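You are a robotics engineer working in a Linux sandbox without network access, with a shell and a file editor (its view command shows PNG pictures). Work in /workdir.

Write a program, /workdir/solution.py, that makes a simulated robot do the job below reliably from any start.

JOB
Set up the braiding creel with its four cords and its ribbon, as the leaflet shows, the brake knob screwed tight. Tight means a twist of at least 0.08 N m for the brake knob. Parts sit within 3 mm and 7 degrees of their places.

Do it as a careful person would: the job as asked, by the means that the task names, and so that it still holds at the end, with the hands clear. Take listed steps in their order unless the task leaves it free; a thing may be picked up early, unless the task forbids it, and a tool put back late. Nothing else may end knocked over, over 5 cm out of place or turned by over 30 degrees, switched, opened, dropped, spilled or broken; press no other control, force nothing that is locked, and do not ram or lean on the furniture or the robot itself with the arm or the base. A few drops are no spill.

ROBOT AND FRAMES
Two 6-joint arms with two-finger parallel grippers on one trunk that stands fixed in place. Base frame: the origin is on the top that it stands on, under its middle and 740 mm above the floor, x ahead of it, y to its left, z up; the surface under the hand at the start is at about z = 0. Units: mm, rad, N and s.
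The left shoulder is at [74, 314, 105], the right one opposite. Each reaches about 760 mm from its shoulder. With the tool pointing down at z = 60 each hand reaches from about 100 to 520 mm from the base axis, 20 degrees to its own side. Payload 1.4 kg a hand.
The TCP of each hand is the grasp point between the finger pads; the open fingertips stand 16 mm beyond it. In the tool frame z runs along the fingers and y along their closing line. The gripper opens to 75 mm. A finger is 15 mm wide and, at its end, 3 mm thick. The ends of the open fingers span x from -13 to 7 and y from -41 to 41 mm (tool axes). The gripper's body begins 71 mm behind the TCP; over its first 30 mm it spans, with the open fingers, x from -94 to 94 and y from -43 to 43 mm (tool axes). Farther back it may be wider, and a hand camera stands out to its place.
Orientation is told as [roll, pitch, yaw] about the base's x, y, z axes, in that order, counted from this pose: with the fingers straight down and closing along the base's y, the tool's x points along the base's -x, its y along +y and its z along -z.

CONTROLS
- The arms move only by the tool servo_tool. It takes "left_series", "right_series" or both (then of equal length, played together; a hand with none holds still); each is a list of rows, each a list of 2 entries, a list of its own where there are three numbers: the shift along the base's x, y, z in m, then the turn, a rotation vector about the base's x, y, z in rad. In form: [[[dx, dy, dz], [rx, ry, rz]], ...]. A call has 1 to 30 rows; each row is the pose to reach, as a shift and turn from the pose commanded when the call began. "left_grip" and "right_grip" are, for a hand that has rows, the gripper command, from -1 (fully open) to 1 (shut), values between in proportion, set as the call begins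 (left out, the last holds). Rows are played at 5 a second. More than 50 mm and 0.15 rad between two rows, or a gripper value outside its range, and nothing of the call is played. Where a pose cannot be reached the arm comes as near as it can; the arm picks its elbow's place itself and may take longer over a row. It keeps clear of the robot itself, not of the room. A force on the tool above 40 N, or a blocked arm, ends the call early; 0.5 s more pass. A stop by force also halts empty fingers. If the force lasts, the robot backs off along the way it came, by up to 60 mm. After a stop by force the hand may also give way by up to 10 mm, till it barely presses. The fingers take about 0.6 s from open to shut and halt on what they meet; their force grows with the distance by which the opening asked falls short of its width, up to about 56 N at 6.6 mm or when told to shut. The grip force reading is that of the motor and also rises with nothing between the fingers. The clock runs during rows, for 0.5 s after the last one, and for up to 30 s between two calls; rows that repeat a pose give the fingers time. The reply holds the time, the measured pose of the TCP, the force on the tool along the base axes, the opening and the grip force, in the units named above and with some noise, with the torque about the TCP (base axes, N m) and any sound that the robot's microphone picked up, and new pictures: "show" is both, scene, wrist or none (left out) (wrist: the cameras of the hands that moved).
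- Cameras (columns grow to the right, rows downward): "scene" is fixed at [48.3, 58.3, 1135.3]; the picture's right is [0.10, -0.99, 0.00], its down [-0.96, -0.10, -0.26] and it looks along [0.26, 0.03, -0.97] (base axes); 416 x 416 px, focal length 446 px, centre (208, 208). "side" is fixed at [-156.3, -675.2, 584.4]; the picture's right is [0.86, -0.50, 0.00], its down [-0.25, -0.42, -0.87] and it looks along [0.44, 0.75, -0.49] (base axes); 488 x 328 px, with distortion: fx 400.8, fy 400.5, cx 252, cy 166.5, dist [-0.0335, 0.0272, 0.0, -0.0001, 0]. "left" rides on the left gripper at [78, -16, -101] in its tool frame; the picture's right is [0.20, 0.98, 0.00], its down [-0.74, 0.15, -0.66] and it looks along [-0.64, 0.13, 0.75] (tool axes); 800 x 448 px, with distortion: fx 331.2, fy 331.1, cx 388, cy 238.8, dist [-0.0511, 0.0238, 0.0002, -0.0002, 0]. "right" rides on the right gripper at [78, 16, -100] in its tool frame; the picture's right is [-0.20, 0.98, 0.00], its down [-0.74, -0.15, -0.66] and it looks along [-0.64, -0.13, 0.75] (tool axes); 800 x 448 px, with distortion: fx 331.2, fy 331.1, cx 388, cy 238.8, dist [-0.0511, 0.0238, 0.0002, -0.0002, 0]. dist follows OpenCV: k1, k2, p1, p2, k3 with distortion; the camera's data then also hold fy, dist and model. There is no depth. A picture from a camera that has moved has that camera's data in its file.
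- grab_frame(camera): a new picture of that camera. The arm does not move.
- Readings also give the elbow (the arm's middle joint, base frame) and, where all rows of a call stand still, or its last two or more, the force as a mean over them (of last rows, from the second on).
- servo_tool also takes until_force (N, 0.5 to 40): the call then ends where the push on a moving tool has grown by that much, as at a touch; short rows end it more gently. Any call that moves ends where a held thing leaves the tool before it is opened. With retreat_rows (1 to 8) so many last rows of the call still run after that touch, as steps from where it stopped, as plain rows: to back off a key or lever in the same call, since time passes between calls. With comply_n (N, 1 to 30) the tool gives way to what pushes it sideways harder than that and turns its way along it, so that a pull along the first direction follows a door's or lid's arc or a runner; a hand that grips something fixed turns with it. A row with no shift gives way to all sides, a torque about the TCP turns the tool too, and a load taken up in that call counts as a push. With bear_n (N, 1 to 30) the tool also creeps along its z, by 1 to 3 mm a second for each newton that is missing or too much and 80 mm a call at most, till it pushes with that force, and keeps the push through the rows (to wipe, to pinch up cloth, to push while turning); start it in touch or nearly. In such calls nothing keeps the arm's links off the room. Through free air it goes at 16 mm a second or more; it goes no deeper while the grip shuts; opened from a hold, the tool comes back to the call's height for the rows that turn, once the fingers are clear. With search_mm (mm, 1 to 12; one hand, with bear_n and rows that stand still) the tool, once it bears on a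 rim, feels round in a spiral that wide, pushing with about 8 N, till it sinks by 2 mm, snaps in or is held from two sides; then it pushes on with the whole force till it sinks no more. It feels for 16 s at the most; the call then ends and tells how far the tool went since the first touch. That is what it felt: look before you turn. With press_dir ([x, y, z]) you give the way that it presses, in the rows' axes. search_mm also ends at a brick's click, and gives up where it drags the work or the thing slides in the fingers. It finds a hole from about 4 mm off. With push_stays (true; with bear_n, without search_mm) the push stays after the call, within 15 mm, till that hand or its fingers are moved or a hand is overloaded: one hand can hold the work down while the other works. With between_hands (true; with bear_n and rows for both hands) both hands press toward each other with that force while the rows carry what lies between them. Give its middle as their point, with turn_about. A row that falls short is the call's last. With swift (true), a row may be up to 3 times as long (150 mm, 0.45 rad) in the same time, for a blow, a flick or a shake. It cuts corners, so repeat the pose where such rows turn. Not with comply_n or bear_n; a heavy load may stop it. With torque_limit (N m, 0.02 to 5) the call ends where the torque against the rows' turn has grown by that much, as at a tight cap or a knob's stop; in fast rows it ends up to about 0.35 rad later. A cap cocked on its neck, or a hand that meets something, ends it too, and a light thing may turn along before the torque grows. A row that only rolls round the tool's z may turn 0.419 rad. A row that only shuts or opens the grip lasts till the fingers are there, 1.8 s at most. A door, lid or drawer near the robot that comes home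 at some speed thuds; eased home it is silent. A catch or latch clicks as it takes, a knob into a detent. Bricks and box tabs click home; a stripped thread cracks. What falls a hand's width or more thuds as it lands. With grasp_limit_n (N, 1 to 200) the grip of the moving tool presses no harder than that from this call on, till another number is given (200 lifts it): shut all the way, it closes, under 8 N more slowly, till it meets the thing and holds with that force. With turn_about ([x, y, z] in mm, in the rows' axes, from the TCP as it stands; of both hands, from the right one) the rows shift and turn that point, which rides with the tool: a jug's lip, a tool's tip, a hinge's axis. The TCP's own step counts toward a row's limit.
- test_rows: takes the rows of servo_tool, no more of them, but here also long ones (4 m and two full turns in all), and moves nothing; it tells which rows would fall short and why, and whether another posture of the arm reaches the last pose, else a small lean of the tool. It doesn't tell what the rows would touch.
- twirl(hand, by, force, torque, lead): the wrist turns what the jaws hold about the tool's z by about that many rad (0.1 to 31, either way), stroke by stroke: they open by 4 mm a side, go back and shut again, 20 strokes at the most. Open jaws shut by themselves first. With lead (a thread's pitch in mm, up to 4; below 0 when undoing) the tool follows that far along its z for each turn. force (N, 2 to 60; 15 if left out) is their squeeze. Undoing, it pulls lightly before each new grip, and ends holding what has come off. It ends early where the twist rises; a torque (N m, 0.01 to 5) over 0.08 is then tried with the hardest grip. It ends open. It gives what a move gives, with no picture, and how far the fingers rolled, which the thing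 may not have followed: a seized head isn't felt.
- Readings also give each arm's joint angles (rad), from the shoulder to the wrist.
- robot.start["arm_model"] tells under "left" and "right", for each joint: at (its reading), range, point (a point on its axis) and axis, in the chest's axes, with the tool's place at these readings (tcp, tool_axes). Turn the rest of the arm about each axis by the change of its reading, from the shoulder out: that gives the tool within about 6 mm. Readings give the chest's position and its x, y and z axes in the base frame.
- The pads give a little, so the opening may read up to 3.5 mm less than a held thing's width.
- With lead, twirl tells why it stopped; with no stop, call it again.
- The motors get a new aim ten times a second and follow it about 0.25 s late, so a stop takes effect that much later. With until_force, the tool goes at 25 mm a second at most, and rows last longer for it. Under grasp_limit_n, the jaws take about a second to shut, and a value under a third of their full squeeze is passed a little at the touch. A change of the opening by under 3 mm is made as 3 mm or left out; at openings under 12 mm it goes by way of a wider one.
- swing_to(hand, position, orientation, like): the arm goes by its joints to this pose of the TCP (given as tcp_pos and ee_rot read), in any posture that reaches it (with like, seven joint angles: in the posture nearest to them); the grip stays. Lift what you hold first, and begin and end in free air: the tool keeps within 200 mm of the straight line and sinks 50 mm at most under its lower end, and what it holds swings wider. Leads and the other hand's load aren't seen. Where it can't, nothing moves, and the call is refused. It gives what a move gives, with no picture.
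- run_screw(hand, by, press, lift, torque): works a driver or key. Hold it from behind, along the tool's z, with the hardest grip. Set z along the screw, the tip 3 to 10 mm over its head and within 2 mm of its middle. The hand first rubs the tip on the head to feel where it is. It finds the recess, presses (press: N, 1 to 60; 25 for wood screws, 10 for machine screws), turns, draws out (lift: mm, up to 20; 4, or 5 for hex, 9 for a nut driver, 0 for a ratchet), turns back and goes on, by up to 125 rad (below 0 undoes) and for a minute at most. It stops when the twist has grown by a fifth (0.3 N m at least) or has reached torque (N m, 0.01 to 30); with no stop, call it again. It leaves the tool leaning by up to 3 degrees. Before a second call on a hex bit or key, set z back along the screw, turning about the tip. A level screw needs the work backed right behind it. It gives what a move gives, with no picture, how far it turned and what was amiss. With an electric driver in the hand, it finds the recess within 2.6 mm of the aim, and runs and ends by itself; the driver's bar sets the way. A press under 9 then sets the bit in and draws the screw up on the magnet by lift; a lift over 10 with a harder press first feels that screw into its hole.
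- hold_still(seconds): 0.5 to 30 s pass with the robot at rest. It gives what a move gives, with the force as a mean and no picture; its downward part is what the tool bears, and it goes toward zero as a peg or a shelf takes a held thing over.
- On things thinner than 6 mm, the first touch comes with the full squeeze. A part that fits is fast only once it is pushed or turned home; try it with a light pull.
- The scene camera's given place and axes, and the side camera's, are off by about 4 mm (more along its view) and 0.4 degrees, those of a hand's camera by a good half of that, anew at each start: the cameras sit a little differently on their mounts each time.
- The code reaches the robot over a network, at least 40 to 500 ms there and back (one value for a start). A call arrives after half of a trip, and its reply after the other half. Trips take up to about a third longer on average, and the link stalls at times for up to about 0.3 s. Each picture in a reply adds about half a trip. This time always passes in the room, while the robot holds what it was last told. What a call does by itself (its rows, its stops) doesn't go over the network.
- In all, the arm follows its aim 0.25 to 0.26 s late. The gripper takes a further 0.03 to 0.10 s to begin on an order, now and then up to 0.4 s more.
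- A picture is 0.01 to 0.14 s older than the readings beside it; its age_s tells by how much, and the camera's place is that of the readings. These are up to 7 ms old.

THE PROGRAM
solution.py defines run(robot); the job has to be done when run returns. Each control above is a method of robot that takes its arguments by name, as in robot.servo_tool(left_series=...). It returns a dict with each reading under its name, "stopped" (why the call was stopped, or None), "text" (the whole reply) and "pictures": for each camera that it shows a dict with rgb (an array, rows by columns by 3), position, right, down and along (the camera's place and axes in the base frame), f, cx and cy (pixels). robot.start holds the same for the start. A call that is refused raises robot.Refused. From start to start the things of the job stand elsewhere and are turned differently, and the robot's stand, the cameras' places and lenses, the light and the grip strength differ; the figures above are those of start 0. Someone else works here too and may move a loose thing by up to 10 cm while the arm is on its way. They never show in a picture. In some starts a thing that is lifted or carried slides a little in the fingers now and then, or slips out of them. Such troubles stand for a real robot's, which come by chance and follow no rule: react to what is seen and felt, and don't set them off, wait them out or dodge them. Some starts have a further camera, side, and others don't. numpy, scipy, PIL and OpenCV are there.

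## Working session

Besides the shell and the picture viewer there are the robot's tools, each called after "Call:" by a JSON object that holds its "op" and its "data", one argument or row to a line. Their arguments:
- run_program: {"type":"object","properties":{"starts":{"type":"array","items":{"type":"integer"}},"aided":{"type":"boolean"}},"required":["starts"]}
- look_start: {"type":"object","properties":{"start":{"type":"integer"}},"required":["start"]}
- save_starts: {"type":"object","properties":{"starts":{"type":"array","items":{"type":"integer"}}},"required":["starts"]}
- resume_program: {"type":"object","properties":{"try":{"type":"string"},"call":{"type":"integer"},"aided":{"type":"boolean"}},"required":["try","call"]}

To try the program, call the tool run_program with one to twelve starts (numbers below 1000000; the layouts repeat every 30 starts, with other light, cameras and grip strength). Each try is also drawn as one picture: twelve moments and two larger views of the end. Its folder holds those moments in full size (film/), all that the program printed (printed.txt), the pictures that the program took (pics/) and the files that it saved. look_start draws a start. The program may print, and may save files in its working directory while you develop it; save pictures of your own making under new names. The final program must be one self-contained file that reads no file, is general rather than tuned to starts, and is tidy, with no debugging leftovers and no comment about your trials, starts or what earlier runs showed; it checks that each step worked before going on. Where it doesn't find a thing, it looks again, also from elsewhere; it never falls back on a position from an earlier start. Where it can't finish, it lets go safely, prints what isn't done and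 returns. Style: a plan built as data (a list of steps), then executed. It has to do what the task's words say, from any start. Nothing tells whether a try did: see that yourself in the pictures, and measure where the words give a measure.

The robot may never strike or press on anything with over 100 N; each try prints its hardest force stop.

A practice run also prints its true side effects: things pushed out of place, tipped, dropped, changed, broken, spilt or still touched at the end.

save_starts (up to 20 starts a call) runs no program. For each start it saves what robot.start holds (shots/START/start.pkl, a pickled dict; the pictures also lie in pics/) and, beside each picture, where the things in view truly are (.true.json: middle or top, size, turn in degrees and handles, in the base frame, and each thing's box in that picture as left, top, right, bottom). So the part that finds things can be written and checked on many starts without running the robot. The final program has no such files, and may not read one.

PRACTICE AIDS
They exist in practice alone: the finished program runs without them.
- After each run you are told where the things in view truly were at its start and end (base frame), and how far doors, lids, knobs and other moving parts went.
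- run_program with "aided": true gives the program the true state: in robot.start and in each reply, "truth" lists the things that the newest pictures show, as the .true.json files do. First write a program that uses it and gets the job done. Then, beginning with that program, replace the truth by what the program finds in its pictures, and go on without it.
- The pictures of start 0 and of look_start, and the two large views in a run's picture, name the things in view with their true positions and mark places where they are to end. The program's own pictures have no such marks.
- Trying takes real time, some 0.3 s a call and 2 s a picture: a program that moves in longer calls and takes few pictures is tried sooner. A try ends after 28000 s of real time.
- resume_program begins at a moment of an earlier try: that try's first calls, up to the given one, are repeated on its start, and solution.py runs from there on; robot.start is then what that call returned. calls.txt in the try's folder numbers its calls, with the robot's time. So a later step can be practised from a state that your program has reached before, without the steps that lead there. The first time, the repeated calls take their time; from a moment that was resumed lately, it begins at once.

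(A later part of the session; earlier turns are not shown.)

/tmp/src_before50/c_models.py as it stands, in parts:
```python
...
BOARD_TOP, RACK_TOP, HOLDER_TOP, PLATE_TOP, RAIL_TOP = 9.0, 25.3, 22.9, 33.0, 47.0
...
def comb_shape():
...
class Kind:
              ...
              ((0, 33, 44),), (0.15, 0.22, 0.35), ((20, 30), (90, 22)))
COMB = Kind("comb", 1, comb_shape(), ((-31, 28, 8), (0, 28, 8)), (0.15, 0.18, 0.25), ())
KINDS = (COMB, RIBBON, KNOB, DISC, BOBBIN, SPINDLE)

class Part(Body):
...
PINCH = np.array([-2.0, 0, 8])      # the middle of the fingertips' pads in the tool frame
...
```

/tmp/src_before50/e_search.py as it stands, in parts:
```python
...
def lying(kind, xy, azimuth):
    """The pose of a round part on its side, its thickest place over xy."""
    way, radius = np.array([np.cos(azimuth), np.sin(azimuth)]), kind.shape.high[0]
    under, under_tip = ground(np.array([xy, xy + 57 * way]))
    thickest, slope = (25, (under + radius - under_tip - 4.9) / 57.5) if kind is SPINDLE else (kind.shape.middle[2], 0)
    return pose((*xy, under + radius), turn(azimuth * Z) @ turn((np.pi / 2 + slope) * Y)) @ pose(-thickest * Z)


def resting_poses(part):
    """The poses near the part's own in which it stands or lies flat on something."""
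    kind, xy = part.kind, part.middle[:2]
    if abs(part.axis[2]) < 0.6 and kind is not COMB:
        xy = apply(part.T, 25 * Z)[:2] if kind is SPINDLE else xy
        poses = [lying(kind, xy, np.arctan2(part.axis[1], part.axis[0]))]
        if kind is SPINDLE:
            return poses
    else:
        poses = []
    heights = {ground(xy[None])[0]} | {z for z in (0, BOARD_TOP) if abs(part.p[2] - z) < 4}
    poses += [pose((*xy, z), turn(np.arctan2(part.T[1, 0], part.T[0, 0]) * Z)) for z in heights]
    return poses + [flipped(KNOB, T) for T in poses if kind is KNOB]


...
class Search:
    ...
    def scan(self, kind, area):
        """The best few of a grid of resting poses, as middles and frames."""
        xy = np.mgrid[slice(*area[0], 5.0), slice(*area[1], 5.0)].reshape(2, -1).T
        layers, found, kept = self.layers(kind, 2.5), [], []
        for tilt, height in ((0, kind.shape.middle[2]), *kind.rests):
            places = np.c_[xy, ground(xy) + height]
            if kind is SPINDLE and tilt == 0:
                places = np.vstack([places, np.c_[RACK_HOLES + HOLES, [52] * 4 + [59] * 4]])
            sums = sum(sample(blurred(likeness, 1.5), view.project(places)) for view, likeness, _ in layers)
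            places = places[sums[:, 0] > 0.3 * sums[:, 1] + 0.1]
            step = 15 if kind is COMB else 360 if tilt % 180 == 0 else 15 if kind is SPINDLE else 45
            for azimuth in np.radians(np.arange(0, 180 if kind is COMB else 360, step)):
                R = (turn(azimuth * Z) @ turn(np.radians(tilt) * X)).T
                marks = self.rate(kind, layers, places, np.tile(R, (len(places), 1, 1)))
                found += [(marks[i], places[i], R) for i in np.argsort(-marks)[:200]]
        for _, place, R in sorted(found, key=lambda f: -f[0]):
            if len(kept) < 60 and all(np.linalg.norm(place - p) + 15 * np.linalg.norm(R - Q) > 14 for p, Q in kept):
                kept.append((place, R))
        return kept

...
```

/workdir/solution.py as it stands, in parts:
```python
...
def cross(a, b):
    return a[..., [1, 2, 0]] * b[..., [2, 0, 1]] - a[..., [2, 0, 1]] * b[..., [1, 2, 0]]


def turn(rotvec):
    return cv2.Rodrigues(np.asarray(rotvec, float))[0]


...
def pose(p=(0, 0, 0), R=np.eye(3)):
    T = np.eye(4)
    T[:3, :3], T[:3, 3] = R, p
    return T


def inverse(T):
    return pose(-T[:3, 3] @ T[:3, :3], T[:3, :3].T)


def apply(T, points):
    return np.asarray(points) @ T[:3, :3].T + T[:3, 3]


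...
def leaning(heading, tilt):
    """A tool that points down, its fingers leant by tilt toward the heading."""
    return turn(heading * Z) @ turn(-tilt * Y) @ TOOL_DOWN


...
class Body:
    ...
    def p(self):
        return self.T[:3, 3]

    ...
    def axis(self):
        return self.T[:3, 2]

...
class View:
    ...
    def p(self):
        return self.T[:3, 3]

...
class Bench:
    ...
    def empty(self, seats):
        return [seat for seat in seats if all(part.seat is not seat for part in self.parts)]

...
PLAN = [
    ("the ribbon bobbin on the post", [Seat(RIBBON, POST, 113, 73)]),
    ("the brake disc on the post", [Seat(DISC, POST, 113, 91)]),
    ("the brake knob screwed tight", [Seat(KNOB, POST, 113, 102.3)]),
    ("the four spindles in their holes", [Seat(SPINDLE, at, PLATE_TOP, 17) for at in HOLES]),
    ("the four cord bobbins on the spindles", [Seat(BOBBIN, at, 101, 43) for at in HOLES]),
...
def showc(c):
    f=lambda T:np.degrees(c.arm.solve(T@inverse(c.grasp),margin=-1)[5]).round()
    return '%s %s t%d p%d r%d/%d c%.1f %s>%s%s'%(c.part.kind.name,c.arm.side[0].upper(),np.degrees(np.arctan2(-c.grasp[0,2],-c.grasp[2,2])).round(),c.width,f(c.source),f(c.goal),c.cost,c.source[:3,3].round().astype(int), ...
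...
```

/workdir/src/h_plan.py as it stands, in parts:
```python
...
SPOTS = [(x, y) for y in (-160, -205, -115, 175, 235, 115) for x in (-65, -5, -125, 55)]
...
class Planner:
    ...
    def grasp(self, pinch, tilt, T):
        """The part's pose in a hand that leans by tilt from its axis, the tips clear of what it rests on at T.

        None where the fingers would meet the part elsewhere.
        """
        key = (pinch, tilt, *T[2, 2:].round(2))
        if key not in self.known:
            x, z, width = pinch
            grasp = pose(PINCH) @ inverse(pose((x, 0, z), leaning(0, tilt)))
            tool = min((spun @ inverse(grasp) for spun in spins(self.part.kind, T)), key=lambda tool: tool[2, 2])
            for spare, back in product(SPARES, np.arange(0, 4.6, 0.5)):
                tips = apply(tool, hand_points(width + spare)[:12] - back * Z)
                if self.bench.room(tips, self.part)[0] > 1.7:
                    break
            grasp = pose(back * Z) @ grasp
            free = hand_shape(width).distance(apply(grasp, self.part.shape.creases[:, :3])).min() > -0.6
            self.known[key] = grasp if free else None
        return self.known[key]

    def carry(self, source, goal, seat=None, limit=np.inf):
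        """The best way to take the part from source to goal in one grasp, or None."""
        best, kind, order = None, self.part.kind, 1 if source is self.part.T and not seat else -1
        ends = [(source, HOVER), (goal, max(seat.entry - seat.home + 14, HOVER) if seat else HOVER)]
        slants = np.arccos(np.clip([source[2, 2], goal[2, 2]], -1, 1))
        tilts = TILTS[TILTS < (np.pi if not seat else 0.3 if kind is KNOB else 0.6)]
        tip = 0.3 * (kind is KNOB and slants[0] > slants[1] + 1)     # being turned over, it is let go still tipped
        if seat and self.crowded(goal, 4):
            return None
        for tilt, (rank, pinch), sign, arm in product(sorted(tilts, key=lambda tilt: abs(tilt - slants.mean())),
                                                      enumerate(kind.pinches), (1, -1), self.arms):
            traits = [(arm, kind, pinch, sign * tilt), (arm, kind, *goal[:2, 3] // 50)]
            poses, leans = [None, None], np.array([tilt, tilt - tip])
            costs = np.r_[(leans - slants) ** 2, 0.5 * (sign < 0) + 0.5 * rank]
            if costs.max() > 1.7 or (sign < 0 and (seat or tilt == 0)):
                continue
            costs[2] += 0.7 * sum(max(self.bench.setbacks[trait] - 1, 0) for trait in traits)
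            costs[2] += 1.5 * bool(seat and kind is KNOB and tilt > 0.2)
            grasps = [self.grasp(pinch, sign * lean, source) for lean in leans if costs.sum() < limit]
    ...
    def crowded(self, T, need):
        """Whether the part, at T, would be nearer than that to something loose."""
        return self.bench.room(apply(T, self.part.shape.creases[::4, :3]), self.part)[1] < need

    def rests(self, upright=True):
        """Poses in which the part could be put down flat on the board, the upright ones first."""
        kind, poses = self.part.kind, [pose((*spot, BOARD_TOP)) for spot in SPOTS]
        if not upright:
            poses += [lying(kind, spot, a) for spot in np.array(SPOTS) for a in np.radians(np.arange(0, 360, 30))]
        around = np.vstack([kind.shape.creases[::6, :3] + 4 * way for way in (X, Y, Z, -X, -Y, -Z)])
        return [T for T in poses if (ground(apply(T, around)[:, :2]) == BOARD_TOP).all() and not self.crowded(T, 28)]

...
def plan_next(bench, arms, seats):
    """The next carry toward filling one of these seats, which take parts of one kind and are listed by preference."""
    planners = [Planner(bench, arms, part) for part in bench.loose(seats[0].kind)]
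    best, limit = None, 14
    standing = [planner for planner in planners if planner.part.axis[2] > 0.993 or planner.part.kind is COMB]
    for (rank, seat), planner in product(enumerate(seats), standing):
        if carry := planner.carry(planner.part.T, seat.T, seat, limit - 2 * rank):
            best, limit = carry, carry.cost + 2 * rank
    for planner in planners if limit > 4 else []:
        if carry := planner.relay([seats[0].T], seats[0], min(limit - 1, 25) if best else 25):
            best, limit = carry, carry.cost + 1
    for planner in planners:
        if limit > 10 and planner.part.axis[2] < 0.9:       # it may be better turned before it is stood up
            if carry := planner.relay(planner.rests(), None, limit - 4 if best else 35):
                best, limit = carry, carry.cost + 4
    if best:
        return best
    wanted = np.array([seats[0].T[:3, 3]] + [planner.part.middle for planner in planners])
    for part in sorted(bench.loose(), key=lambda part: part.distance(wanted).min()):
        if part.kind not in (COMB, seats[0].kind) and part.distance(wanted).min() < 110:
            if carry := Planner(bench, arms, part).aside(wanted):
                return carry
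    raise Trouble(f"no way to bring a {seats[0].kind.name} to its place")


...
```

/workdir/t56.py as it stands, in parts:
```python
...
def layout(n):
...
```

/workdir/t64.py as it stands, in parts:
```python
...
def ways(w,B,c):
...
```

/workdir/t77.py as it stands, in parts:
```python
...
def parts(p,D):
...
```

View /workdir/v/a.png

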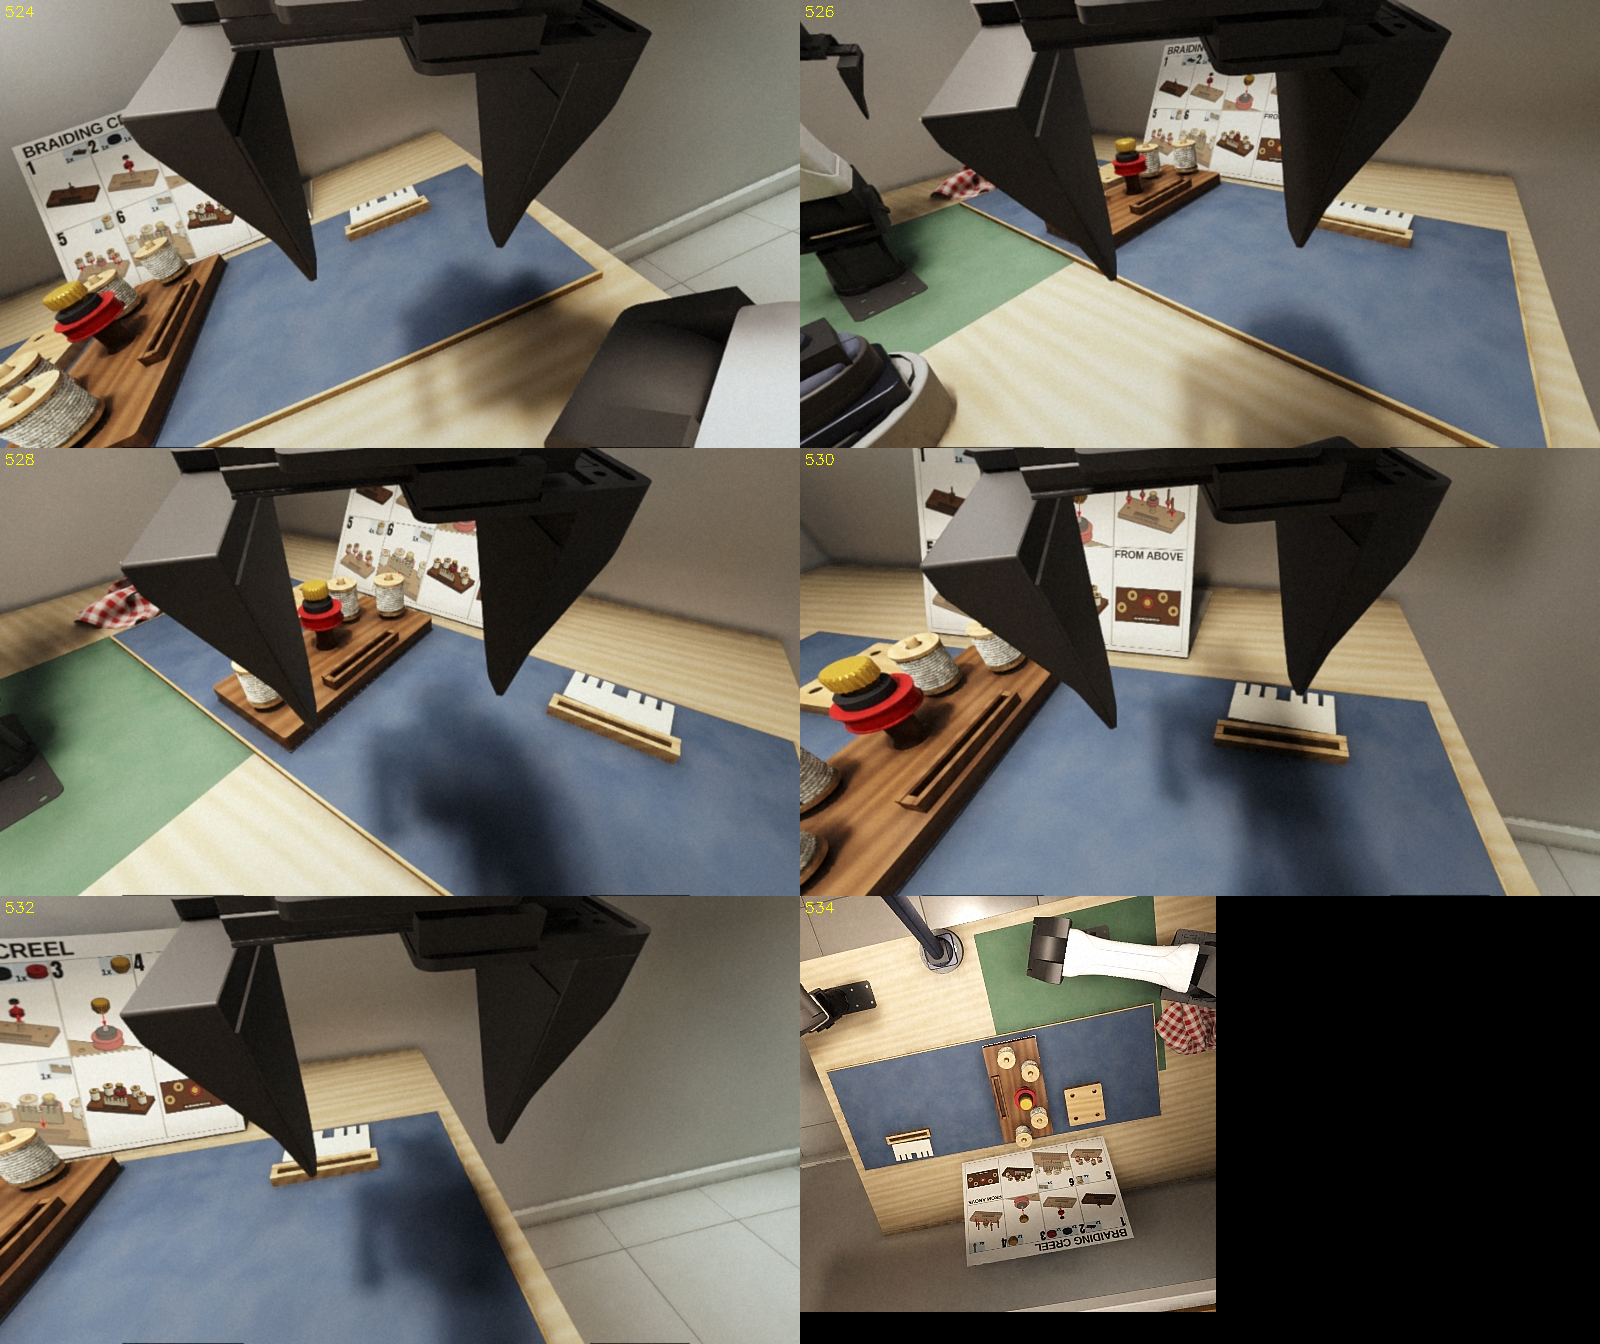

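```bash
cd /workdir; tar czf bak/src_054.tgz src; cp solution.py /tmp/sol_054.py; python - <<'E'
def sub(p,*pairs):
    s=open(p).read()
    for a,b in pairs:
        assert s.count(a)==1,(p,a,s.count(a)); s=s.replace(a,b)
    open(p,'w').write(s)
sub('src/c_models.py',
('''COMB = Kind("comb", 1, comb_shape(), ((-31, 28, 8), (0, 28, 8)), (0.15, 0.18, 0.25), ())
''','''BY_FACES, BY_TEETH = ((-31, 28, 8), (0, 28, 8)), ((31.3, 47, 47), (-31.3, 47, 47))
COMB = Kind("comb", 1, comb_shape(), BY_FACES + BY_TEETH, (0.15, 0.18, 0.25), ((75, 12), (90, 4), (105, 12)))
'''))
sub('src/e_search.py',
('''    """The pose of a round part on its side, its thickest place over xy."""
    way, radius = np.array([np.cos(azimuth), np.sin(azimuth)]), kind.shape.high[0]
''','''    """The pose of a part on its side, its thickest place over xy."""
    way, radius = np.array([np.cos(azimuth), np.sin(azimuth)]), kind.shape.high[1]
'''),
('''    return pose((*xy, under + radius), turn(azimuth * Z) @ turn((np.pi / 2 + slope) * Y)) @ pose(-thickest * Z)
''','''    R = turn(azimuth * Z) @ turn((np.pi / 2 + slope) * Y) @ turn(np.pi / 2 * (kind is COMB) * Z)
    return pose((*xy, under + radius), R) @ pose(-thickest * Z)
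'''),
("if abs(part.axis[2]) < 0.6 and kind is not COMB:","if abs(part.axis[2]) < 0.6:"),
("np.arange(0, 180 if kind is COMB else 360, step)","np.arange(0, 180 if kind is COMB and tilt == 0 else 360, step)"))
sub('src/h_plan.py',
('''            x, z, width = pinch
            grasp = pose(PINCH) @ inverse(pose((x, 0, z), leaning(0, tilt)))
''','''            (x, z, width), lengthwise = pinch, pinch in BY_TEETH
            hand = pose((x, -5 * np.sign(tilt) * lengthwise, z), leaning(np.pi / 2 * lengthwise, tilt))
            grasp = pose(PINCH) @ inverse(hand)
'''),
('''        if seat and self.crowded(goal, 4):
''','''        pinches = kind.pinches if kind is not COMB else BY_FACES if slants[0] < 0.5 else BY_TEETH
        if seat and self.crowded(goal, 4):
'''),
("enumerate(kind.pinches), (1, -1)","enumerate(pinches), (1, -1)"),
('''        kind, poses = self.part.kind, [pose((*spot, BOARD_TOP)) for spot in SPOTS]
''','''        kind = self.part.kind
        yaws = np.radians((0, 45, 90, 135) if kind is COMB else [0])
        poses = [pose((*spot, BOARD_TOP), turn(yaw * Z)) for spot in SPOTS for yaw in yaws]
'''),
('''    standing = [planner for planner in planners if planner.part.axis[2] > 0.993 or planner.part.kind is COMB]
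''','''    standing = [planner for planner in planners if planner.part.axis[2] > (0.88 if seats[0].kind is COMB else 0.993)]
'''))
E
cat > t81.py <<'E'
# a fallen comb: plans
from t64 import *
def case3(n,x,y,az,tilt=0):
    w,B=layout(n); B.parts=[]
    for _,ss in PLAN[:5]:
        for s in ss: p=Part(s.kind,s.T); p.seat=s; B.parts.append(p)
    T=lying(COMB,np.array([x,y]),np.radians(az))
    if tilt: 
        m=apply(T,COMB.shape.middle); T=pose(m+27*abs(np.sin(np.radians(tilt)))*Z,turn(np.radians(tilt)*cross(T[:3,2],Z)))@pose(-m)@T
    B.parts.append(Part(COMB,T)); return w,B,PLAN[5][1]
if __name__=='__main__':
  for args in eval(sys.argv[1]):
        w,B,seats=case3(*args); s=str(args); t=time.time()
        try:
            for k in range(6):
                if not B.empty(seats): break
                c=plan_next(B,w.arms,B.empty(seats)); s+=' | '+showc(c); o=ways(w,B,c)
                if any(o): s+=' ##'+str(o)
            else: s+=' ## LOOP'
        except Trouble as e: s+=' ## '+str(e)
        print(s,'%.0fs'%(time.time()-t),flush=True)
E
(timeout 500 python t81.py "[(29,114,-337,0),(14,114,-337,0)]" > /tmp/a.txt 2>&1 &); timeout 500 python t81.py "[(29,26,-337,180),(14,26,-337,180),(2,0,-200,90),(2,0,-200,-90)]" > /tmp/b.txt 2>&1; cat /tmp/a.txt /tmp/b.txt
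```

```text
(29, 114, -337, 0) | coR t98 p47 r6/100 c9.0>[ -78 -137] az-59 | coR t-52 p47 r-90/-65 c8.0>[  -5 -205] az-151 | coR t16 p8 r-12/51 c0.5 18s
(29, 26, -337, 180) | coR t-52 p47 r9/103 c7.2>[  -5 -205] az90 | coL t16 p8 r53/38 c0.5 2s
(14, 26, -337, 180) | coR t-52 p47 r27/60 c7.2>[ -65 -205] az176 | coL t8 p8 r-73/40 c0.7 2s
(2, 0, -200, 90) | coL t-88 p47 r-36/27 c7.2>[ -42 -173] az150 | coL t-52 p47 r31/72 c6.6>[ -65 -205] az-93 | coL t16 p8 r13/36 c0.3 15s
(2, 0, -200, -90) | coR t-52 p47 r-49/74 c7.8>[ -65 -115] az176 | coR t24 p8 r15/60 c0.8 2s
```

```bash
cd /workdir && ls && ls src && wc -l src/* && cat build.sh && ls runs | tail -20
```

```text
ba.py
ba2.py
bak
build.sh
cal.pkl
cal2.pkl
collect.py
collect2.py
dev.py
devtail.py
e1.py
e10.py
e2.py
e3.py
e4.py
e5.py
e6.py
e7.py
e8.py
e9.py
fs.py
g.pkl
ins.py
jolt.py
kn.py
last.sh
mk9.py
mkstate.py
montage.py
moved.py
pics
plot.py
raw.py
rel.py
replay.py
runs
seg.sh
shots
show.py
solution.py
src
start0
state.py
t1.py
t10.py
t11.py
t12.py
t13.py
t14.py
t15.py
t16.py
t17.py
t18.py
t19.py
t2.py
t20.py
t21.py
t22.py
t23.py
t24.py
t25.py
t26.py
t27.py
t28.py
t29.py
t3.py
t30.py
t31.py
t32.py
t33.py
t34.py
t35.py
t36.py
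t37.py
t38.py
t39.py
t4.py
t40.py
t41.py
t42.py
t43.py
t44.py
t45.py
t46.py
t47.py
t48.py
t49.py
t5.py
t50.py
t51.py
t52.py
t53.py
t54.py
t55.py
t56.py
t57.py
t58.py
t59.py
t6.py
t60.py
t61.py
t62.py
t63.py
t64.py
t65.py
t66.py
t67.py
t68.py
t69.py
t7.py
t70.py
t71.py
t72.py
t73.py
t74.py
t75.py
t76.py
t77.py
t78.py
t79.py
t8.py
t80.py
t81.py
t9.py
tc.py
tr.py
tt.py
v
vlib.py
xc.py
xinj.py
xlib.py
xs1.py
xs2.py
xs3.py
xs4.py
xt1.py
xt2.py
a_head.py
b_shapes.py
c_models.py
d_view.py
e_search.py
f_arm.py
g_bench.py
h_plan.py
i_work.py
   88 src/a_head.py
  137 src/b_shapes.py
  147 src/c_models.py
  193 src/d_view.py
  205 src/e_search.py
  253 src/f_arm.py
  132 src/g_bench.py
  285 src/h_plan.py
  414 src/i_work.py
 1854 total
#!/bin/bash
# build.sh            -> final program;  build.sh dev [extra.py ...] -> with logging tail
cd /workdir
if [ -z "$1" ]; then cat src/*.py > solution.py; else shift; cat src/*.py "$@" devtail.py > solution.py; fi
python -c "compile(open('solution.py').read(),'s','exec')" && wc -l solution.py
050_start429
050_start434
050_start435
050_start436
050_start437
050_start438
051_start434
052_start434
053_start439
053_start440
053_start441
053_start442
053_start443
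053_start444
054_start445
054_start446
054_start447
054_start448
054_start449
054_start450
```

```bash
cd /workdir && mkdir -p /tmp/old && tar xzf bak/src_054.tgz -C /tmp/old && ls /tmp/old && diff -ru /tmp/old/src src | head -300
```

```text
src
diff -ru /tmp/old/src/c_models.py src/c_models.py
--- /tmp/old/src/c_models.py	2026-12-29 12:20:20.000000000 +0000
+++ src/c_models.py	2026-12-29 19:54:54.340639667 +0000
@@ -91,7 +91,8 @@
 BOBBIN = Kind("cord bobbin", 4, turned((22, 0.1, 3.3, (0, 1), False), (21.2, 3.3, 45.6, (), True),
                                        (22, 45.6, 49.4, (0, 1), False), bore=6.2),
               ((0, 33, 44),), (0.15, 0.22, 0.35), ((20, 30), (90, 22)))
-COMB = Kind("comb", 1, comb_shape(), ((-31, 28, 8), (0, 28, 8)), (0.15, 0.18, 0.25), ())
+BY_FACES, BY_TEETH = ((-31, 28, 8), (0, 28, 8)), ((31.3, 47, 47), (-31.3, 47, 47))
+COMB = Kind("comb", 1, comb_shape(), BY_FACES + BY_TEETH, (0.15, 0.18, 0.25), ((75, 12), (90, 4), (105, 12)))
 KINDS = (COMB, RIBBON, KNOB, DISC, BOBBIN, SPINDLE)
 
 
diff -ru /tmp/old/src/e_search.py src/e_search.py
--- /tmp/old/src/e_search.py	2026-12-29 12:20:20.000000000 +0000
+++ src/e_search.py	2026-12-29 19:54:54.341024578 +0000
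@@ -26,17 +26,18 @@
 
 
 def lying(kind, xy, azimuth):
-    """The pose of a round part on its side, its thickest place over xy."""
-    way, radius = np.array([np.cos(azimuth), np.sin(azimuth)]), kind.shape.high[0]
+    """The pose of a part on its side, its thickest place over xy."""
+    way, radius = np.array([np.cos(azimuth), np.sin(azimuth)]), kind.shape.high[1]
     under, under_tip = ground(np.array([xy, xy + 57 * way]))
     thickest, slope = (25, (under + radius - under_tip - 4.9) / 57.5) if kind is SPINDLE else (kind.shape.middle[2], 0)
-    return pose((*xy, under + radius), turn(azimuth * Z) @ turn((np.pi / 2 + slope) * Y)) @ pose(-thickest * Z)
+    R = turn(azimuth * Z) @ turn((np.pi / 2 + slope) * Y) @ turn(np.pi / 2 * (kind is COMB) * Z)
+    return pose((*xy, under + radius), R) @ pose(-thickest * Z)
 
 
 def resting_poses(part):
     """The poses near the part's own in which it stands or lies flat on something."""
     kind, xy = part.kind, part.middle[:2]
-    if abs(part.axis[2]) < 0.6 and kind is not COMB:
+    if abs(part.axis[2]) < 0.6:
         xy = apply(part.T, 25 * Z)[:2] if kind is SPINDLE else xy
         poses = [lying(kind, xy, np.arctan2(part.axis[1], part.axis[0]))]
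         if kind is SPINDLE:
@@ -138,7 +139,7 @@
             sums = sum(sample(blurred(likeness, 1.5), view.project(places)) for view, likeness, _ in layers)
             places = places[sums[:, 0] > 0.3 * sums[:, 1] + 0.1]
             step = 15 if kind is COMB else 360 if tilt % 180 == 0 else 15 if kind is SPINDLE else 45
-            for azimuth in np.radians(np.arange(0, 180 if kind is COMB else 360, step)):
+            for azimuth in np.radians(np.arange(0, 180 if kind is COMB and tilt == 0 else 360, step)):
                 R = (turn(azimuth * Z) @ turn(np.radians(tilt) * X)).T
                 marks = self.rate(kind, layers, places, np.tile(R, (len(places), 1, 1)))
                 found += [(marks[i], places[i], R) for i in np.argsort(-marks)[:200]]
diff -ru /tmp/old/src/h_plan.py src/h_plan.py
--- /tmp/old/src/h_plan.py	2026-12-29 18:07:16.000000000 +0000
+++ src/h_plan.py	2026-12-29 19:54:54.341428309 +0000
@@ -123,8 +123,9 @@
         """
         key = (pinch, tilt, *T[2, 2:].round(2))
-            x, z, width = pinch
-            grasp = pose(PINCH) @ inverse(pose((x, 0, z), leaning(0, tilt)))
+            (x, z, width), lengthwise = pinch, pinch in BY_TEETH
+            hand = pose((x, -5 * np.sign(tilt) * lengthwise, z), leaning(np.pi / 2 * lengthwise, tilt))
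+            grasp = pose(PINCH) @ inverse(hand)
             tool = min((spun @ inverse(grasp) for spun in spins(self.part.kind, T)), key=lambda tool: tool[2, 2])
             for spare, back in product(SPARES, np.arange(0, 4.6, 0.5)):
                 tips = apply(tool, hand_points(width + spare)[:12] - back * Z)
@@ -142,10 +143,11 @@
         slants = np.arccos(np.clip([source[2, 2], goal[2, 2]], -1, 1))
         tilts = TILTS[TILTS < (np.pi if not seat else 0.3 if kind is KNOB else 0.6)]
         tip = 0.3 * (kind is KNOB and slants[0] > slants[1] + 1)     # being turned over, it is let go still tipped
+        pinches = kind.pinches if kind is not COMB else BY_FACES if slants[0] < 0.5 else BY_TEETH
         if seat and self.crowded(goal, 4):
             return None
         for tilt, (rank, pinch), sign, arm in product(sorted(tilts, key=lambda tilt: abs(tilt - slants.mean())),
-                                                      enumerate(kind.pinches), (1, -1), self.arms):
+                                                      enumerate(pinches), (1, -1), self.arms):
             traits = [(arm, kind, pinch, sign * tilt), (arm, kind, *goal[:2, 3] // 50)]
             poses, leans = [None, None], np.array([tilt, tilt - tip])
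             costs = np.r_[(leans - slants) ** 2, 0.5 * (sign < 0) + 0.5 * rank]
@@ -173,7 +175,9 @@
 
     def rests(self, upright=True):
         """Poses in which the part could be put down flat on the board, the upright ones first."""
-        kind, poses = self.part.kind, [pose((*spot, BOARD_TOP)) for spot in SPOTS]
+        kind = self.part.kind
+        yaws = np.radians((0, 45, 90, 135) if kind is COMB else [0])
+        poses = [pose((*spot, BOARD_TOP), turn(yaw * Z)) for spot in SPOTS for yaw in yaws]
         if not upright:
             poses += [lying(kind, spot, a) for spot in np.array(SPOTS) for a in np.radians(np.arange(0, 360, 30))]
         around = np.vstack([kind.shape.creases[::6, :3] + 4 * way for way in (X, Y, Z, -X, -Y, -Z)])
@@ -206,7 +210,7 @@
     """The next carry toward filling one of these seats, which take parts of one kind and are listed by preference."""
     planners = [Planner(bench, arms, part) for part in bench.loose(seats[0].kind)]
     best, limit = None, 14
-    standing = [planner for planner in planners if planner.part.axis[2] > 0.993 or planner.part.kind is COMB]
+    standing = [planner for planner in planners if planner.part.axis[2] > (0.88 if seats[0].kind is COMB else 0.993)]
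     for (rank, seat), planner in product(enumerate(seats), standing):
         if carry := planner.carry(planner.part.T, seat.T, seat, limit - 2 * rank):
             best, limit = carry, carry.cost + 2 * rank
```

```bash
cd /workdir && cat src/a_head.py src/b_shapes.py src/c_models.py
```

```text
"""Sets up the braiding creel as its leaflet shows.

The arms' readings are a few degrees off, so every fine move is guided by the hand's camera:
edge models of the creel, of the parts and of the fingers are fitted to its pictures.
Lengths are in mm, angles in rad, poses are 4 x 4 matrices in the creel's frame:
its origin is on the table under the middle of the base, x runs along the base, z up.
"""
from collections import Counter
from contextlib import suppress
from copy import copy
from dataclasses import dataclass, replace
from functools import cache
from itertools import accumulate, product

import cv2
import numpy as np
from scipy.spatial import ConvexHull
from scipy.spatial.distance import cdist
from scipy.spatial.transform import Rotation

X, Y, Z = np.eye(3)
TOOL_DOWN = np.diag([-1.0, 1.0, -1.0])


class Trouble(Exception):
    """A step did not work out."""


class Stop(Trouble):
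    """The robot ended a move early."""


# ---------------------------------------------------------------- poses

def unit(v):
    return v / np.maximum(np.linalg.norm(v, axis=-1, keepdims=True), 1e-9)


def cross(a, b):
    return a[..., [1, 2, 0]] * b[..., [2, 0, 1]] - a[..., [2, 0, 1]] * b[..., [1, 2, 0]]


def turn(rotvec):
    return cv2.Rodrigues(np.asarray(rotvec, float))[0]


def turn_of(R):
    return Rotation.from_matrix(R).as_rotvec()


def pose(p=(0, 0, 0), R=np.eye(3)):
    T = np.eye(4)
    T[:3, :3], T[:3, 3] = R, p
    return T


def inverse(T):
    return pose(-T[:3, 3] @ T[:3, :3], T[:3, :3].T)


def apply(T, points):
    return np.asarray(points) @ T[:3, :3].T + T[:3, 3]


def nudged(T, twist):
    """T shifted by twist[:3] and turned about its own origin by twist[3:]."""
    return pose(T[:3, 3] + twist[:3], turn(twist[3:]) @ T[:3, :3])


def gap(T, T0):
    """The twist that nudges T0 to T."""
    return np.r_[T[:3, 3] - T0[:3, 3], turn_of(T[:3, :3] @ T0[:3, :3].T)]


def raised(T, height):
    return pose(height * Z) @ T


def stride(T, T0):
    """The size of a move in mm, a turn counting as its arc at 200 mm."""
    return np.linalg.norm(gap(T, T0) * np.repeat([1, 200], 3))


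def leaning(heading, tilt):
    """A tool that points down, its fingers leant by tilt toward the heading."""
    return turn(heading * Z) @ turn(-tilt * Y) @ TOOL_DOWN


# ---------------------------------------------------------------- shapes

def stitches(a, b):
    """Points a millimetre apart from a to b, each followed by the line's direction."""
    n = max(int(np.linalg.norm(b - a)), 1)
    return np.c_[a + np.outer((np.arange(n) + 0.5) / n, b - a), np.tile(unit(b - a), (n, 1))]


class Shape:
    """Convex solids (for hiding and clearance) and the edges that show in a picture."""

    def __init__(self, swell=-0.2):
        self.solids, self.walls, self.creases, self.swell = [], [], np.zeros((0, 6)), swell
        self.low, self.high = np.full(3, np.inf), np.full(3, -np.inf)
        self.middle, self.reach = np.zeros(3), 0.0

    def enclose(self, corners):
        self.low, self.high = np.minimum(self.low, corners.min(axis=0)), np.maximum(self.high, corners.max(axis=0))
        self.middle, self.reach = (self.low + self.high) / 2, np.linalg.norm(self.high - self.low) / 2
        return self

    def hull(self, corners):
        corners = np.array(corners, float)
        self.solids.append((np.unique(ConvexHull(corners).equations.round(5), axis=0), None))
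        return self.enclose(corners)

    def block(self, xs, ys, zs):
        return self.hull([(x, y, z) for x in xs for y in ys for z in zs])

    def line(self, *points):
        points = np.array(points, float)
        self.creases = np.vstack([self.creases, *map(stitches, points[:-1], points[1:])])
        return self

    def frame(self, xs, ys, z):
        (x0, x1), (y0, y1) = xs, ys
        return self.line((x0, y0, z), (x1, y0, z), (x1, y1, z), (x0, y1, z), (x0, y0, z))

    def ring(self, radius, z, at=(0, 0)):
        a = np.linspace(0, 2 * np.pi, int(2 * np.pi * radius), endpoint=False)
        c, s = np.cos(a), np.sin(a)
        ring = np.c_[at[0] + radius * c, at[1] + radius * s, z + 0 * a, -s, c, 0 * a]
        self.creases = np.vstack([self.creases, ring])
        return self

    def drum(self, radius, z0, z1, at=(0, 0), rims=(0, 1), wall=True):
        self.solids.append((np.array([(0, 0, 1, -z1), (0, 0, -1, z0)], float), (np.array(at), radius)))
        self.enclose(np.array([(at[0] - radius, at[1] - radius, z0), (at[0] + radius, at[1] + radius, z1)]))
        if wall:
            self.walls.append((np.array(at, float), radius, z0, z1))
        for end in rims:
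            self.ring(radius, (z0, z1)[end], at)
        return self

    def edges(self, eye, angle):
        """Points along the edges, about that angle apart as seen from the eye, and their tangents."""
        edges = [self.creases]
        for at, radius, z0, z1 in self.walls:
            dx, dy = eye[:2] - at
            half = np.arccos(min(radius / np.hypot(dx, dy), 1))
            for a in np.arctan2(dy, dx) + np.array([-half, half]):
                xy = at + radius * np.array([np.cos(a), np.sin(a)])
                edges.append(stitches(np.r_[xy, z0], np.r_[xy, z1]))
        edges = np.vstack(edges)
        share = np.minimum(1 / (angle * np.linalg.norm(edges[:, :3] - eye, axis=1)), 1)
        edges = edges[np.diff(np.floor(np.cumsum(share)), prepend=0) > 0]
        return edges[:, :3], edges[:, 3:]

    def hides(self, points, eye, swell):
        """Which points lie behind the solids, these being swollen by that much."""
        rays, hidden = unit(eye - points), np.zeros(len(points), bool)
        near = np.linalg.norm(cross(points - self.middle, rays), axis=1) < self.reach + swell + 1
        if not near.any():
            return hidden
        p, d = points[near], rays[near]
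        far = np.linalg.norm(eye - p, axis=1)
        for planes, round_ in self.solids:
            rate = d @ planes[:, :3].T + 1e-9
            t = (swell - p @ planes[:, :3].T - planes[:, 3]) / rate
            enter = np.where(rate < 0, t, 0).max(axis=1)
            leave = np.where(rate > 0, t, far[:, None]).min(axis=1)
            if round_:
                o, a = p[:, :2] - round_[0], (d[:, :2] ** 2).sum(axis=1) + 1e-9
                b = (o * d[:, :2]).sum(axis=1)
                root = np.sqrt(np.maximum(b * b - a * ((o * o).sum(axis=1) - (round_[1] + swell) ** 2), 0))
                enter, leave = np.maximum(enter, (-b - root) / a), np.minimum(leave, (root - b) / a)
            hidden[near] |= leave > enter + 0.01
        return hidden

    def distance(self, points):
        """The distance of each point from the solids (a little short near corners)."""
        least = np.full(len(points), np.inf)
        for planes, round_ in self.solids:
            out = (points @ planes[:, :3].T + planes[:, 3]).max(axis=1)
            if round_:
                side = np.linalg.norm(points[:, :2] - round_[0], axis=1) - round_[1]
                out = np.where((out > 0) & (side > 0), np.hypot(out, side), np.maximum(out, side))
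            least = np.minimum(least, out)
        return least


class Body:
    """A shape at a pose."""

    def __init__(self, shape, T):
        self.shape, self.T = shape, T

    @property
    def p(self):
        return self.T[:3, 3]

    @property
    def axis(self):
        return self.T[:3, 2]

    @property
    def middle(self):
        return apply(self.T, self.shape.middle)

    def hides(self, points, eye, swell):
        back = inverse(self.T)
        return self.shape.hides(apply(back, points), apply(back, eye), swell)

    def distance(self, points):
        return self.shape.distance(apply(inverse(self.T), points))


def clearance(points, bodies, enough=30.0):
    """The least distance from the points to the bodies, as far as it is under enough."""
    for body in bodies:
        local = apply(inverse(body.T), points)
        local = local[((local > body.shape.low - enough) & (local < body.shape.high + enough)).all(axis=1)]
        if len(local):
            enough = min(enough, body.shape.distance(local).min())
    return enough


# ---------------------------------------------------------------- the creel, its parts and the hand

BOARD_TOP, RACK_TOP, HOLDER_TOP, PLATE_TOP, RAIL_TOP = 9.0, 25.3, 22.9, 33.0, 47.0
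BOARD, BLUE = ((-160, 160), (-500, 380)), ((-156.5, 156.5), (-496.3, 376.3))
PLATE, RAIL = ((-139.6, 139.6), (-69.7, 69.7)), ((-61.3, 61.3), (-62.6, -41.4))
RACK, HOLDER = ((20.4, 131), (119.7, 220.4)), ((58.5, 81.7), (-398.7, -271.3))
RACK_HOLES = [(x, y) for x in (40, 110) for y in (140, 200)]
HOLES = [(112, -12), (66, 40), (-66, 40), (-112, -12)]
POST, SLOT = (0, 15), (0, -52)
COMB_STORE = pose((*np.mean(HOLDER, axis=1), BOARD_TOP), turn(np.pi / 2 * Z))


def board_shape():
    """The work board with the spindles' rack and the comb's holder on it."""
    shape = Shape().block(*BOARD, (-20, BOARD_TOP)).frame(*BLUE, BOARD_TOP)
    for sides, top in ((RACK, RACK_TOP), (HOLDER, HOLDER_TOP)):
        shape.block(*sides, (BOARD_TOP, top)).frame(*sides, top)
    shape.frame(*HOLDER, BOARD_TOP + 0.3)
    for at in RACK_HOLES:
        shape.ring(5.4, RACK_TOP, at)
    return shape


def base_shape():
    """The creel's base: a plate with four holes, a slotted rail and a post with a stud."""
    shape = Shape().block(*PLATE, (BOARD_TOP, PLATE_TOP)).frame(*PLATE, PLATE_TOP)
    for at in HOLES:
        shape.ring(5.3, PLATE_TOP, at)
    shape.block(*RAIL, (PLATE_TOP, RAIL_TOP)).frame(*RAIL, RAIL_TOP)
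    shape.frame((-55.2, 55.2), (SLOT[1] - 5.8, SLOT[1] + 5.8), RAIL_TOP)
    shape.drum(11.6, PLATE_TOP, 65, POST, rims=(0,)).drum(17.8, 72, 72.8, POST, rims=(1,), wall=False)
    return shape.drum(4, 73, 111.7, POST, rims=(1,))


def fixtures():
    return [Body(shape, np.eye(4)) for shape in (board_shape(), base_shape())]


def leaflet_shape():
    """The leaflet, which leans back from its foot, and the room behind it."""
    shape = Shape().hull([(x, y, z) for y in (-210, 210) for x, z in ((0, 0), (0, 5), (150, 262), (190, 0))])
    return shape.line((150, -210, 262), (0, -210, 5), (0, 210, 5), (150, 210, 262))


def comb_shape():
    faces, end = (-3.8, 3.8), 54.8
    shape = Shape().block((-end, end), faces, (0, 35)).frame((-end, end), faces, 0.2)
    for side, y in product((-1, 1), faces):
        shape.line((side * end, y, 0.2), (side * end, y, 35), (side * end, 0, 35))
    for tooth in ((7.8, 20.5), (25.5, 37.7), (43, end)):
        for xs in np.outer((-1, 1), tooth):
            shape.block(xs, faces, (35, 53.8)).frame(xs, faces, 53.8)
            for x, y in product(xs, faces):
                shape.line((x, y, 35), (x, y, 53.8))
    return shape


def turned(*drums, bore=None):
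    """A round part: each drum is its radius, its two heights, the rims that show and whether its wall does."""
    shape = Shape()
    for radius, z0, z1, rims, wall in drums:
        shape.drum(radius, z0, z1, rims=rims, wall=wall)
    return shape.ring(bore, shape.high[2]) if bore else shape


@dataclass(eq=False)
class Kind:
    name: str
    count: int
    shape: Shape
    pinches: tuple      # where it may be pinched, the best first: x, z and its width there
    tint: tuple         # lightness, red over green and green over blue, as logarithms, beside the board's
    rests: tuple        # how it may lie other than upright: its tilt in degrees and the height of its middle

    @property
    def reversible(self):
        return self in (RIBBON, DISC, BOBBIN)


RIBBON = Kind("ribbon bobbin", 1, turned((27.9, 0.3, 1, (1,), False), (25.6, 1, 17, (), True),
                                         (27.9, 17, 17.8, (1,), False), bore=4.8),
              ((0, 8, 56),), (-0.5, 1.35, 0.2), ((20, 16), (50, 27), (90, 28)))
DISC = Kind("brake disc", 1, turned((18.8, 1.1, 10.2, (0, 1), True), bore=4.8),
            ((0, 6, 38),), (-1.1, 0.15, 0.14), ((20, 11), (50, 18), (90, 19)))
KNOB = Kind("brake knob", 1, turned((10.8, 0.2, 7, (0,), True), (15.7, 7, 19, (0,), True),
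                                    (13.9, 19, 20.7, (1,), False)),
            ((0, 13, 32), (0, 9, 32)), (-0.1, 0.3, 1.0), ((25, 14), (55, 15), (90, 16), (155, 15), (180, 10.5)))
SPINDLE = Kind("spindle", 4, turned((4.9, 1.5, 16, (0,), True), (11.9, 16, 25.6, (0, 1), True),
                                    (4.9, 25.6, 82.4, (0,), True), (3.9, 82.4, 83.6, (1,), False)),
               ((0, 62, 10), (0, 53, 10), (0, 20, 24), (0, 3, 10)), (0.15, 0.28, 0.45), ((63, 23), (98, 10)))
BOBBIN = Kind("cord bobbin", 4, turned((22, 0.1, 3.3, (0, 1), False), (21.2, 3.3, 45.6, (), True),
                                       (22, 45.6, 49.4, (0, 1), False), bore=6.2),
              ((0, 33, 44),), (0.15, 0.22, 0.35), ((20, 30), (90, 22)))
BY_FACES, BY_TEETH = ((-31, 28, 8), (0, 28, 8)), ((31.3, 47, 47), (-31.3, 47, 47))
COMB = Kind("comb", 1, comb_shape(), BY_FACES + BY_TEETH, (0.15, 0.18, 0.25), ((75, 12), (90, 4), (105, 12)))
KINDS = (COMB, RIBBON, KNOB, DISC, BOBBIN, SPINDLE)


class Part(Body):
    def __init__(self, kind, T):
        super().__init__(kind.shape, T)
        self.kind, self.seat, self.flat = kind, None, True


PINCH = np.array([-2.0, 0, 8])      # the middle of the fingertips' pads in the tool frame
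FINGER = np.array([(15, -9, 2.5), (-12, -26, 7.5), (-42, -50, 20), (-62, -94, 26), (-72, -94, 26)])  # z, back, thick
MOUNTS = {side: pose((78.2, -16.2 * sign, -101.3), Rotation.from_matrix(
    [[0.203 * sign, -0.739, -0.643], [0.979, 0.153 * sign, 0.133 * sign], [0, -0.657, 0.754]]).as_matrix())
    for side, sign in (("left", 1), ("right", -1))}


@cache
def hand_shape(width):
    """The fingers at that opening and the gripper's body, in the tool frame."""
    shape = Shape(swell=2.5).block((-94, 6), (-50, 50), (-85, -60))
    for side in (-1, 1):
        for ends in zip(FINGER, FINGER[1:]):
            shape.hull([(x, side * (width / 2 + y), z)
                        for z, back, thick in ends for x in (back, 6.5) for y in (0, thick)])
    return shape


@cache
def hand_points(width):
    """Points all over the fingers, the gripper's body, its motor and its camera."""
    points = []
    for z in np.arange(15, -62, -6.0):
        back, thick = (np.interp(-z, -FINGER[:, 0], FINGER[:, column]) for column in (1, 2))
        points += [(x, side * (width / 2 + y), z) for x in np.linspace(back, 7, int(3 - back / 10))
                   for y in (0, thick) for side in (-1, 1)]
    points += product(np.linspace(-94, 7, 9), np.linspace(-50, 50, 9), [-60])
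    points += product((-94, -44, 7), (-50, 0, 50), [-90])
    points += product((-78, -44, -10), (-32, 0, 32), (-130, -170, -210))
    points += product((70, 86, 102), (-36, -18, 0, 18, 36), (-88, -125))
    points += product((25, 40, 55), (-16, 0, 16), [-115])
    return np.array(points, float)


def finger_edges(width):
    shape = Shape()
    for side in (-1, 1):
        for line in ([(6.4, 2.4, 14.1), (7.9, 5.4, -9.2)], [(7.9, 5.4, -12.2), (8.7, 20.2, -50)],
                     [(6.4, 2.4, 14.1), (6.4, 0, 14.1), (-5.5, 0, 14.4), (-25.5, 0, -12), (-40.3, 0, -35)]):
            shape.line(*[(x, side * (width / 2 + y), z) for x, y, z in line])
    return shape
```

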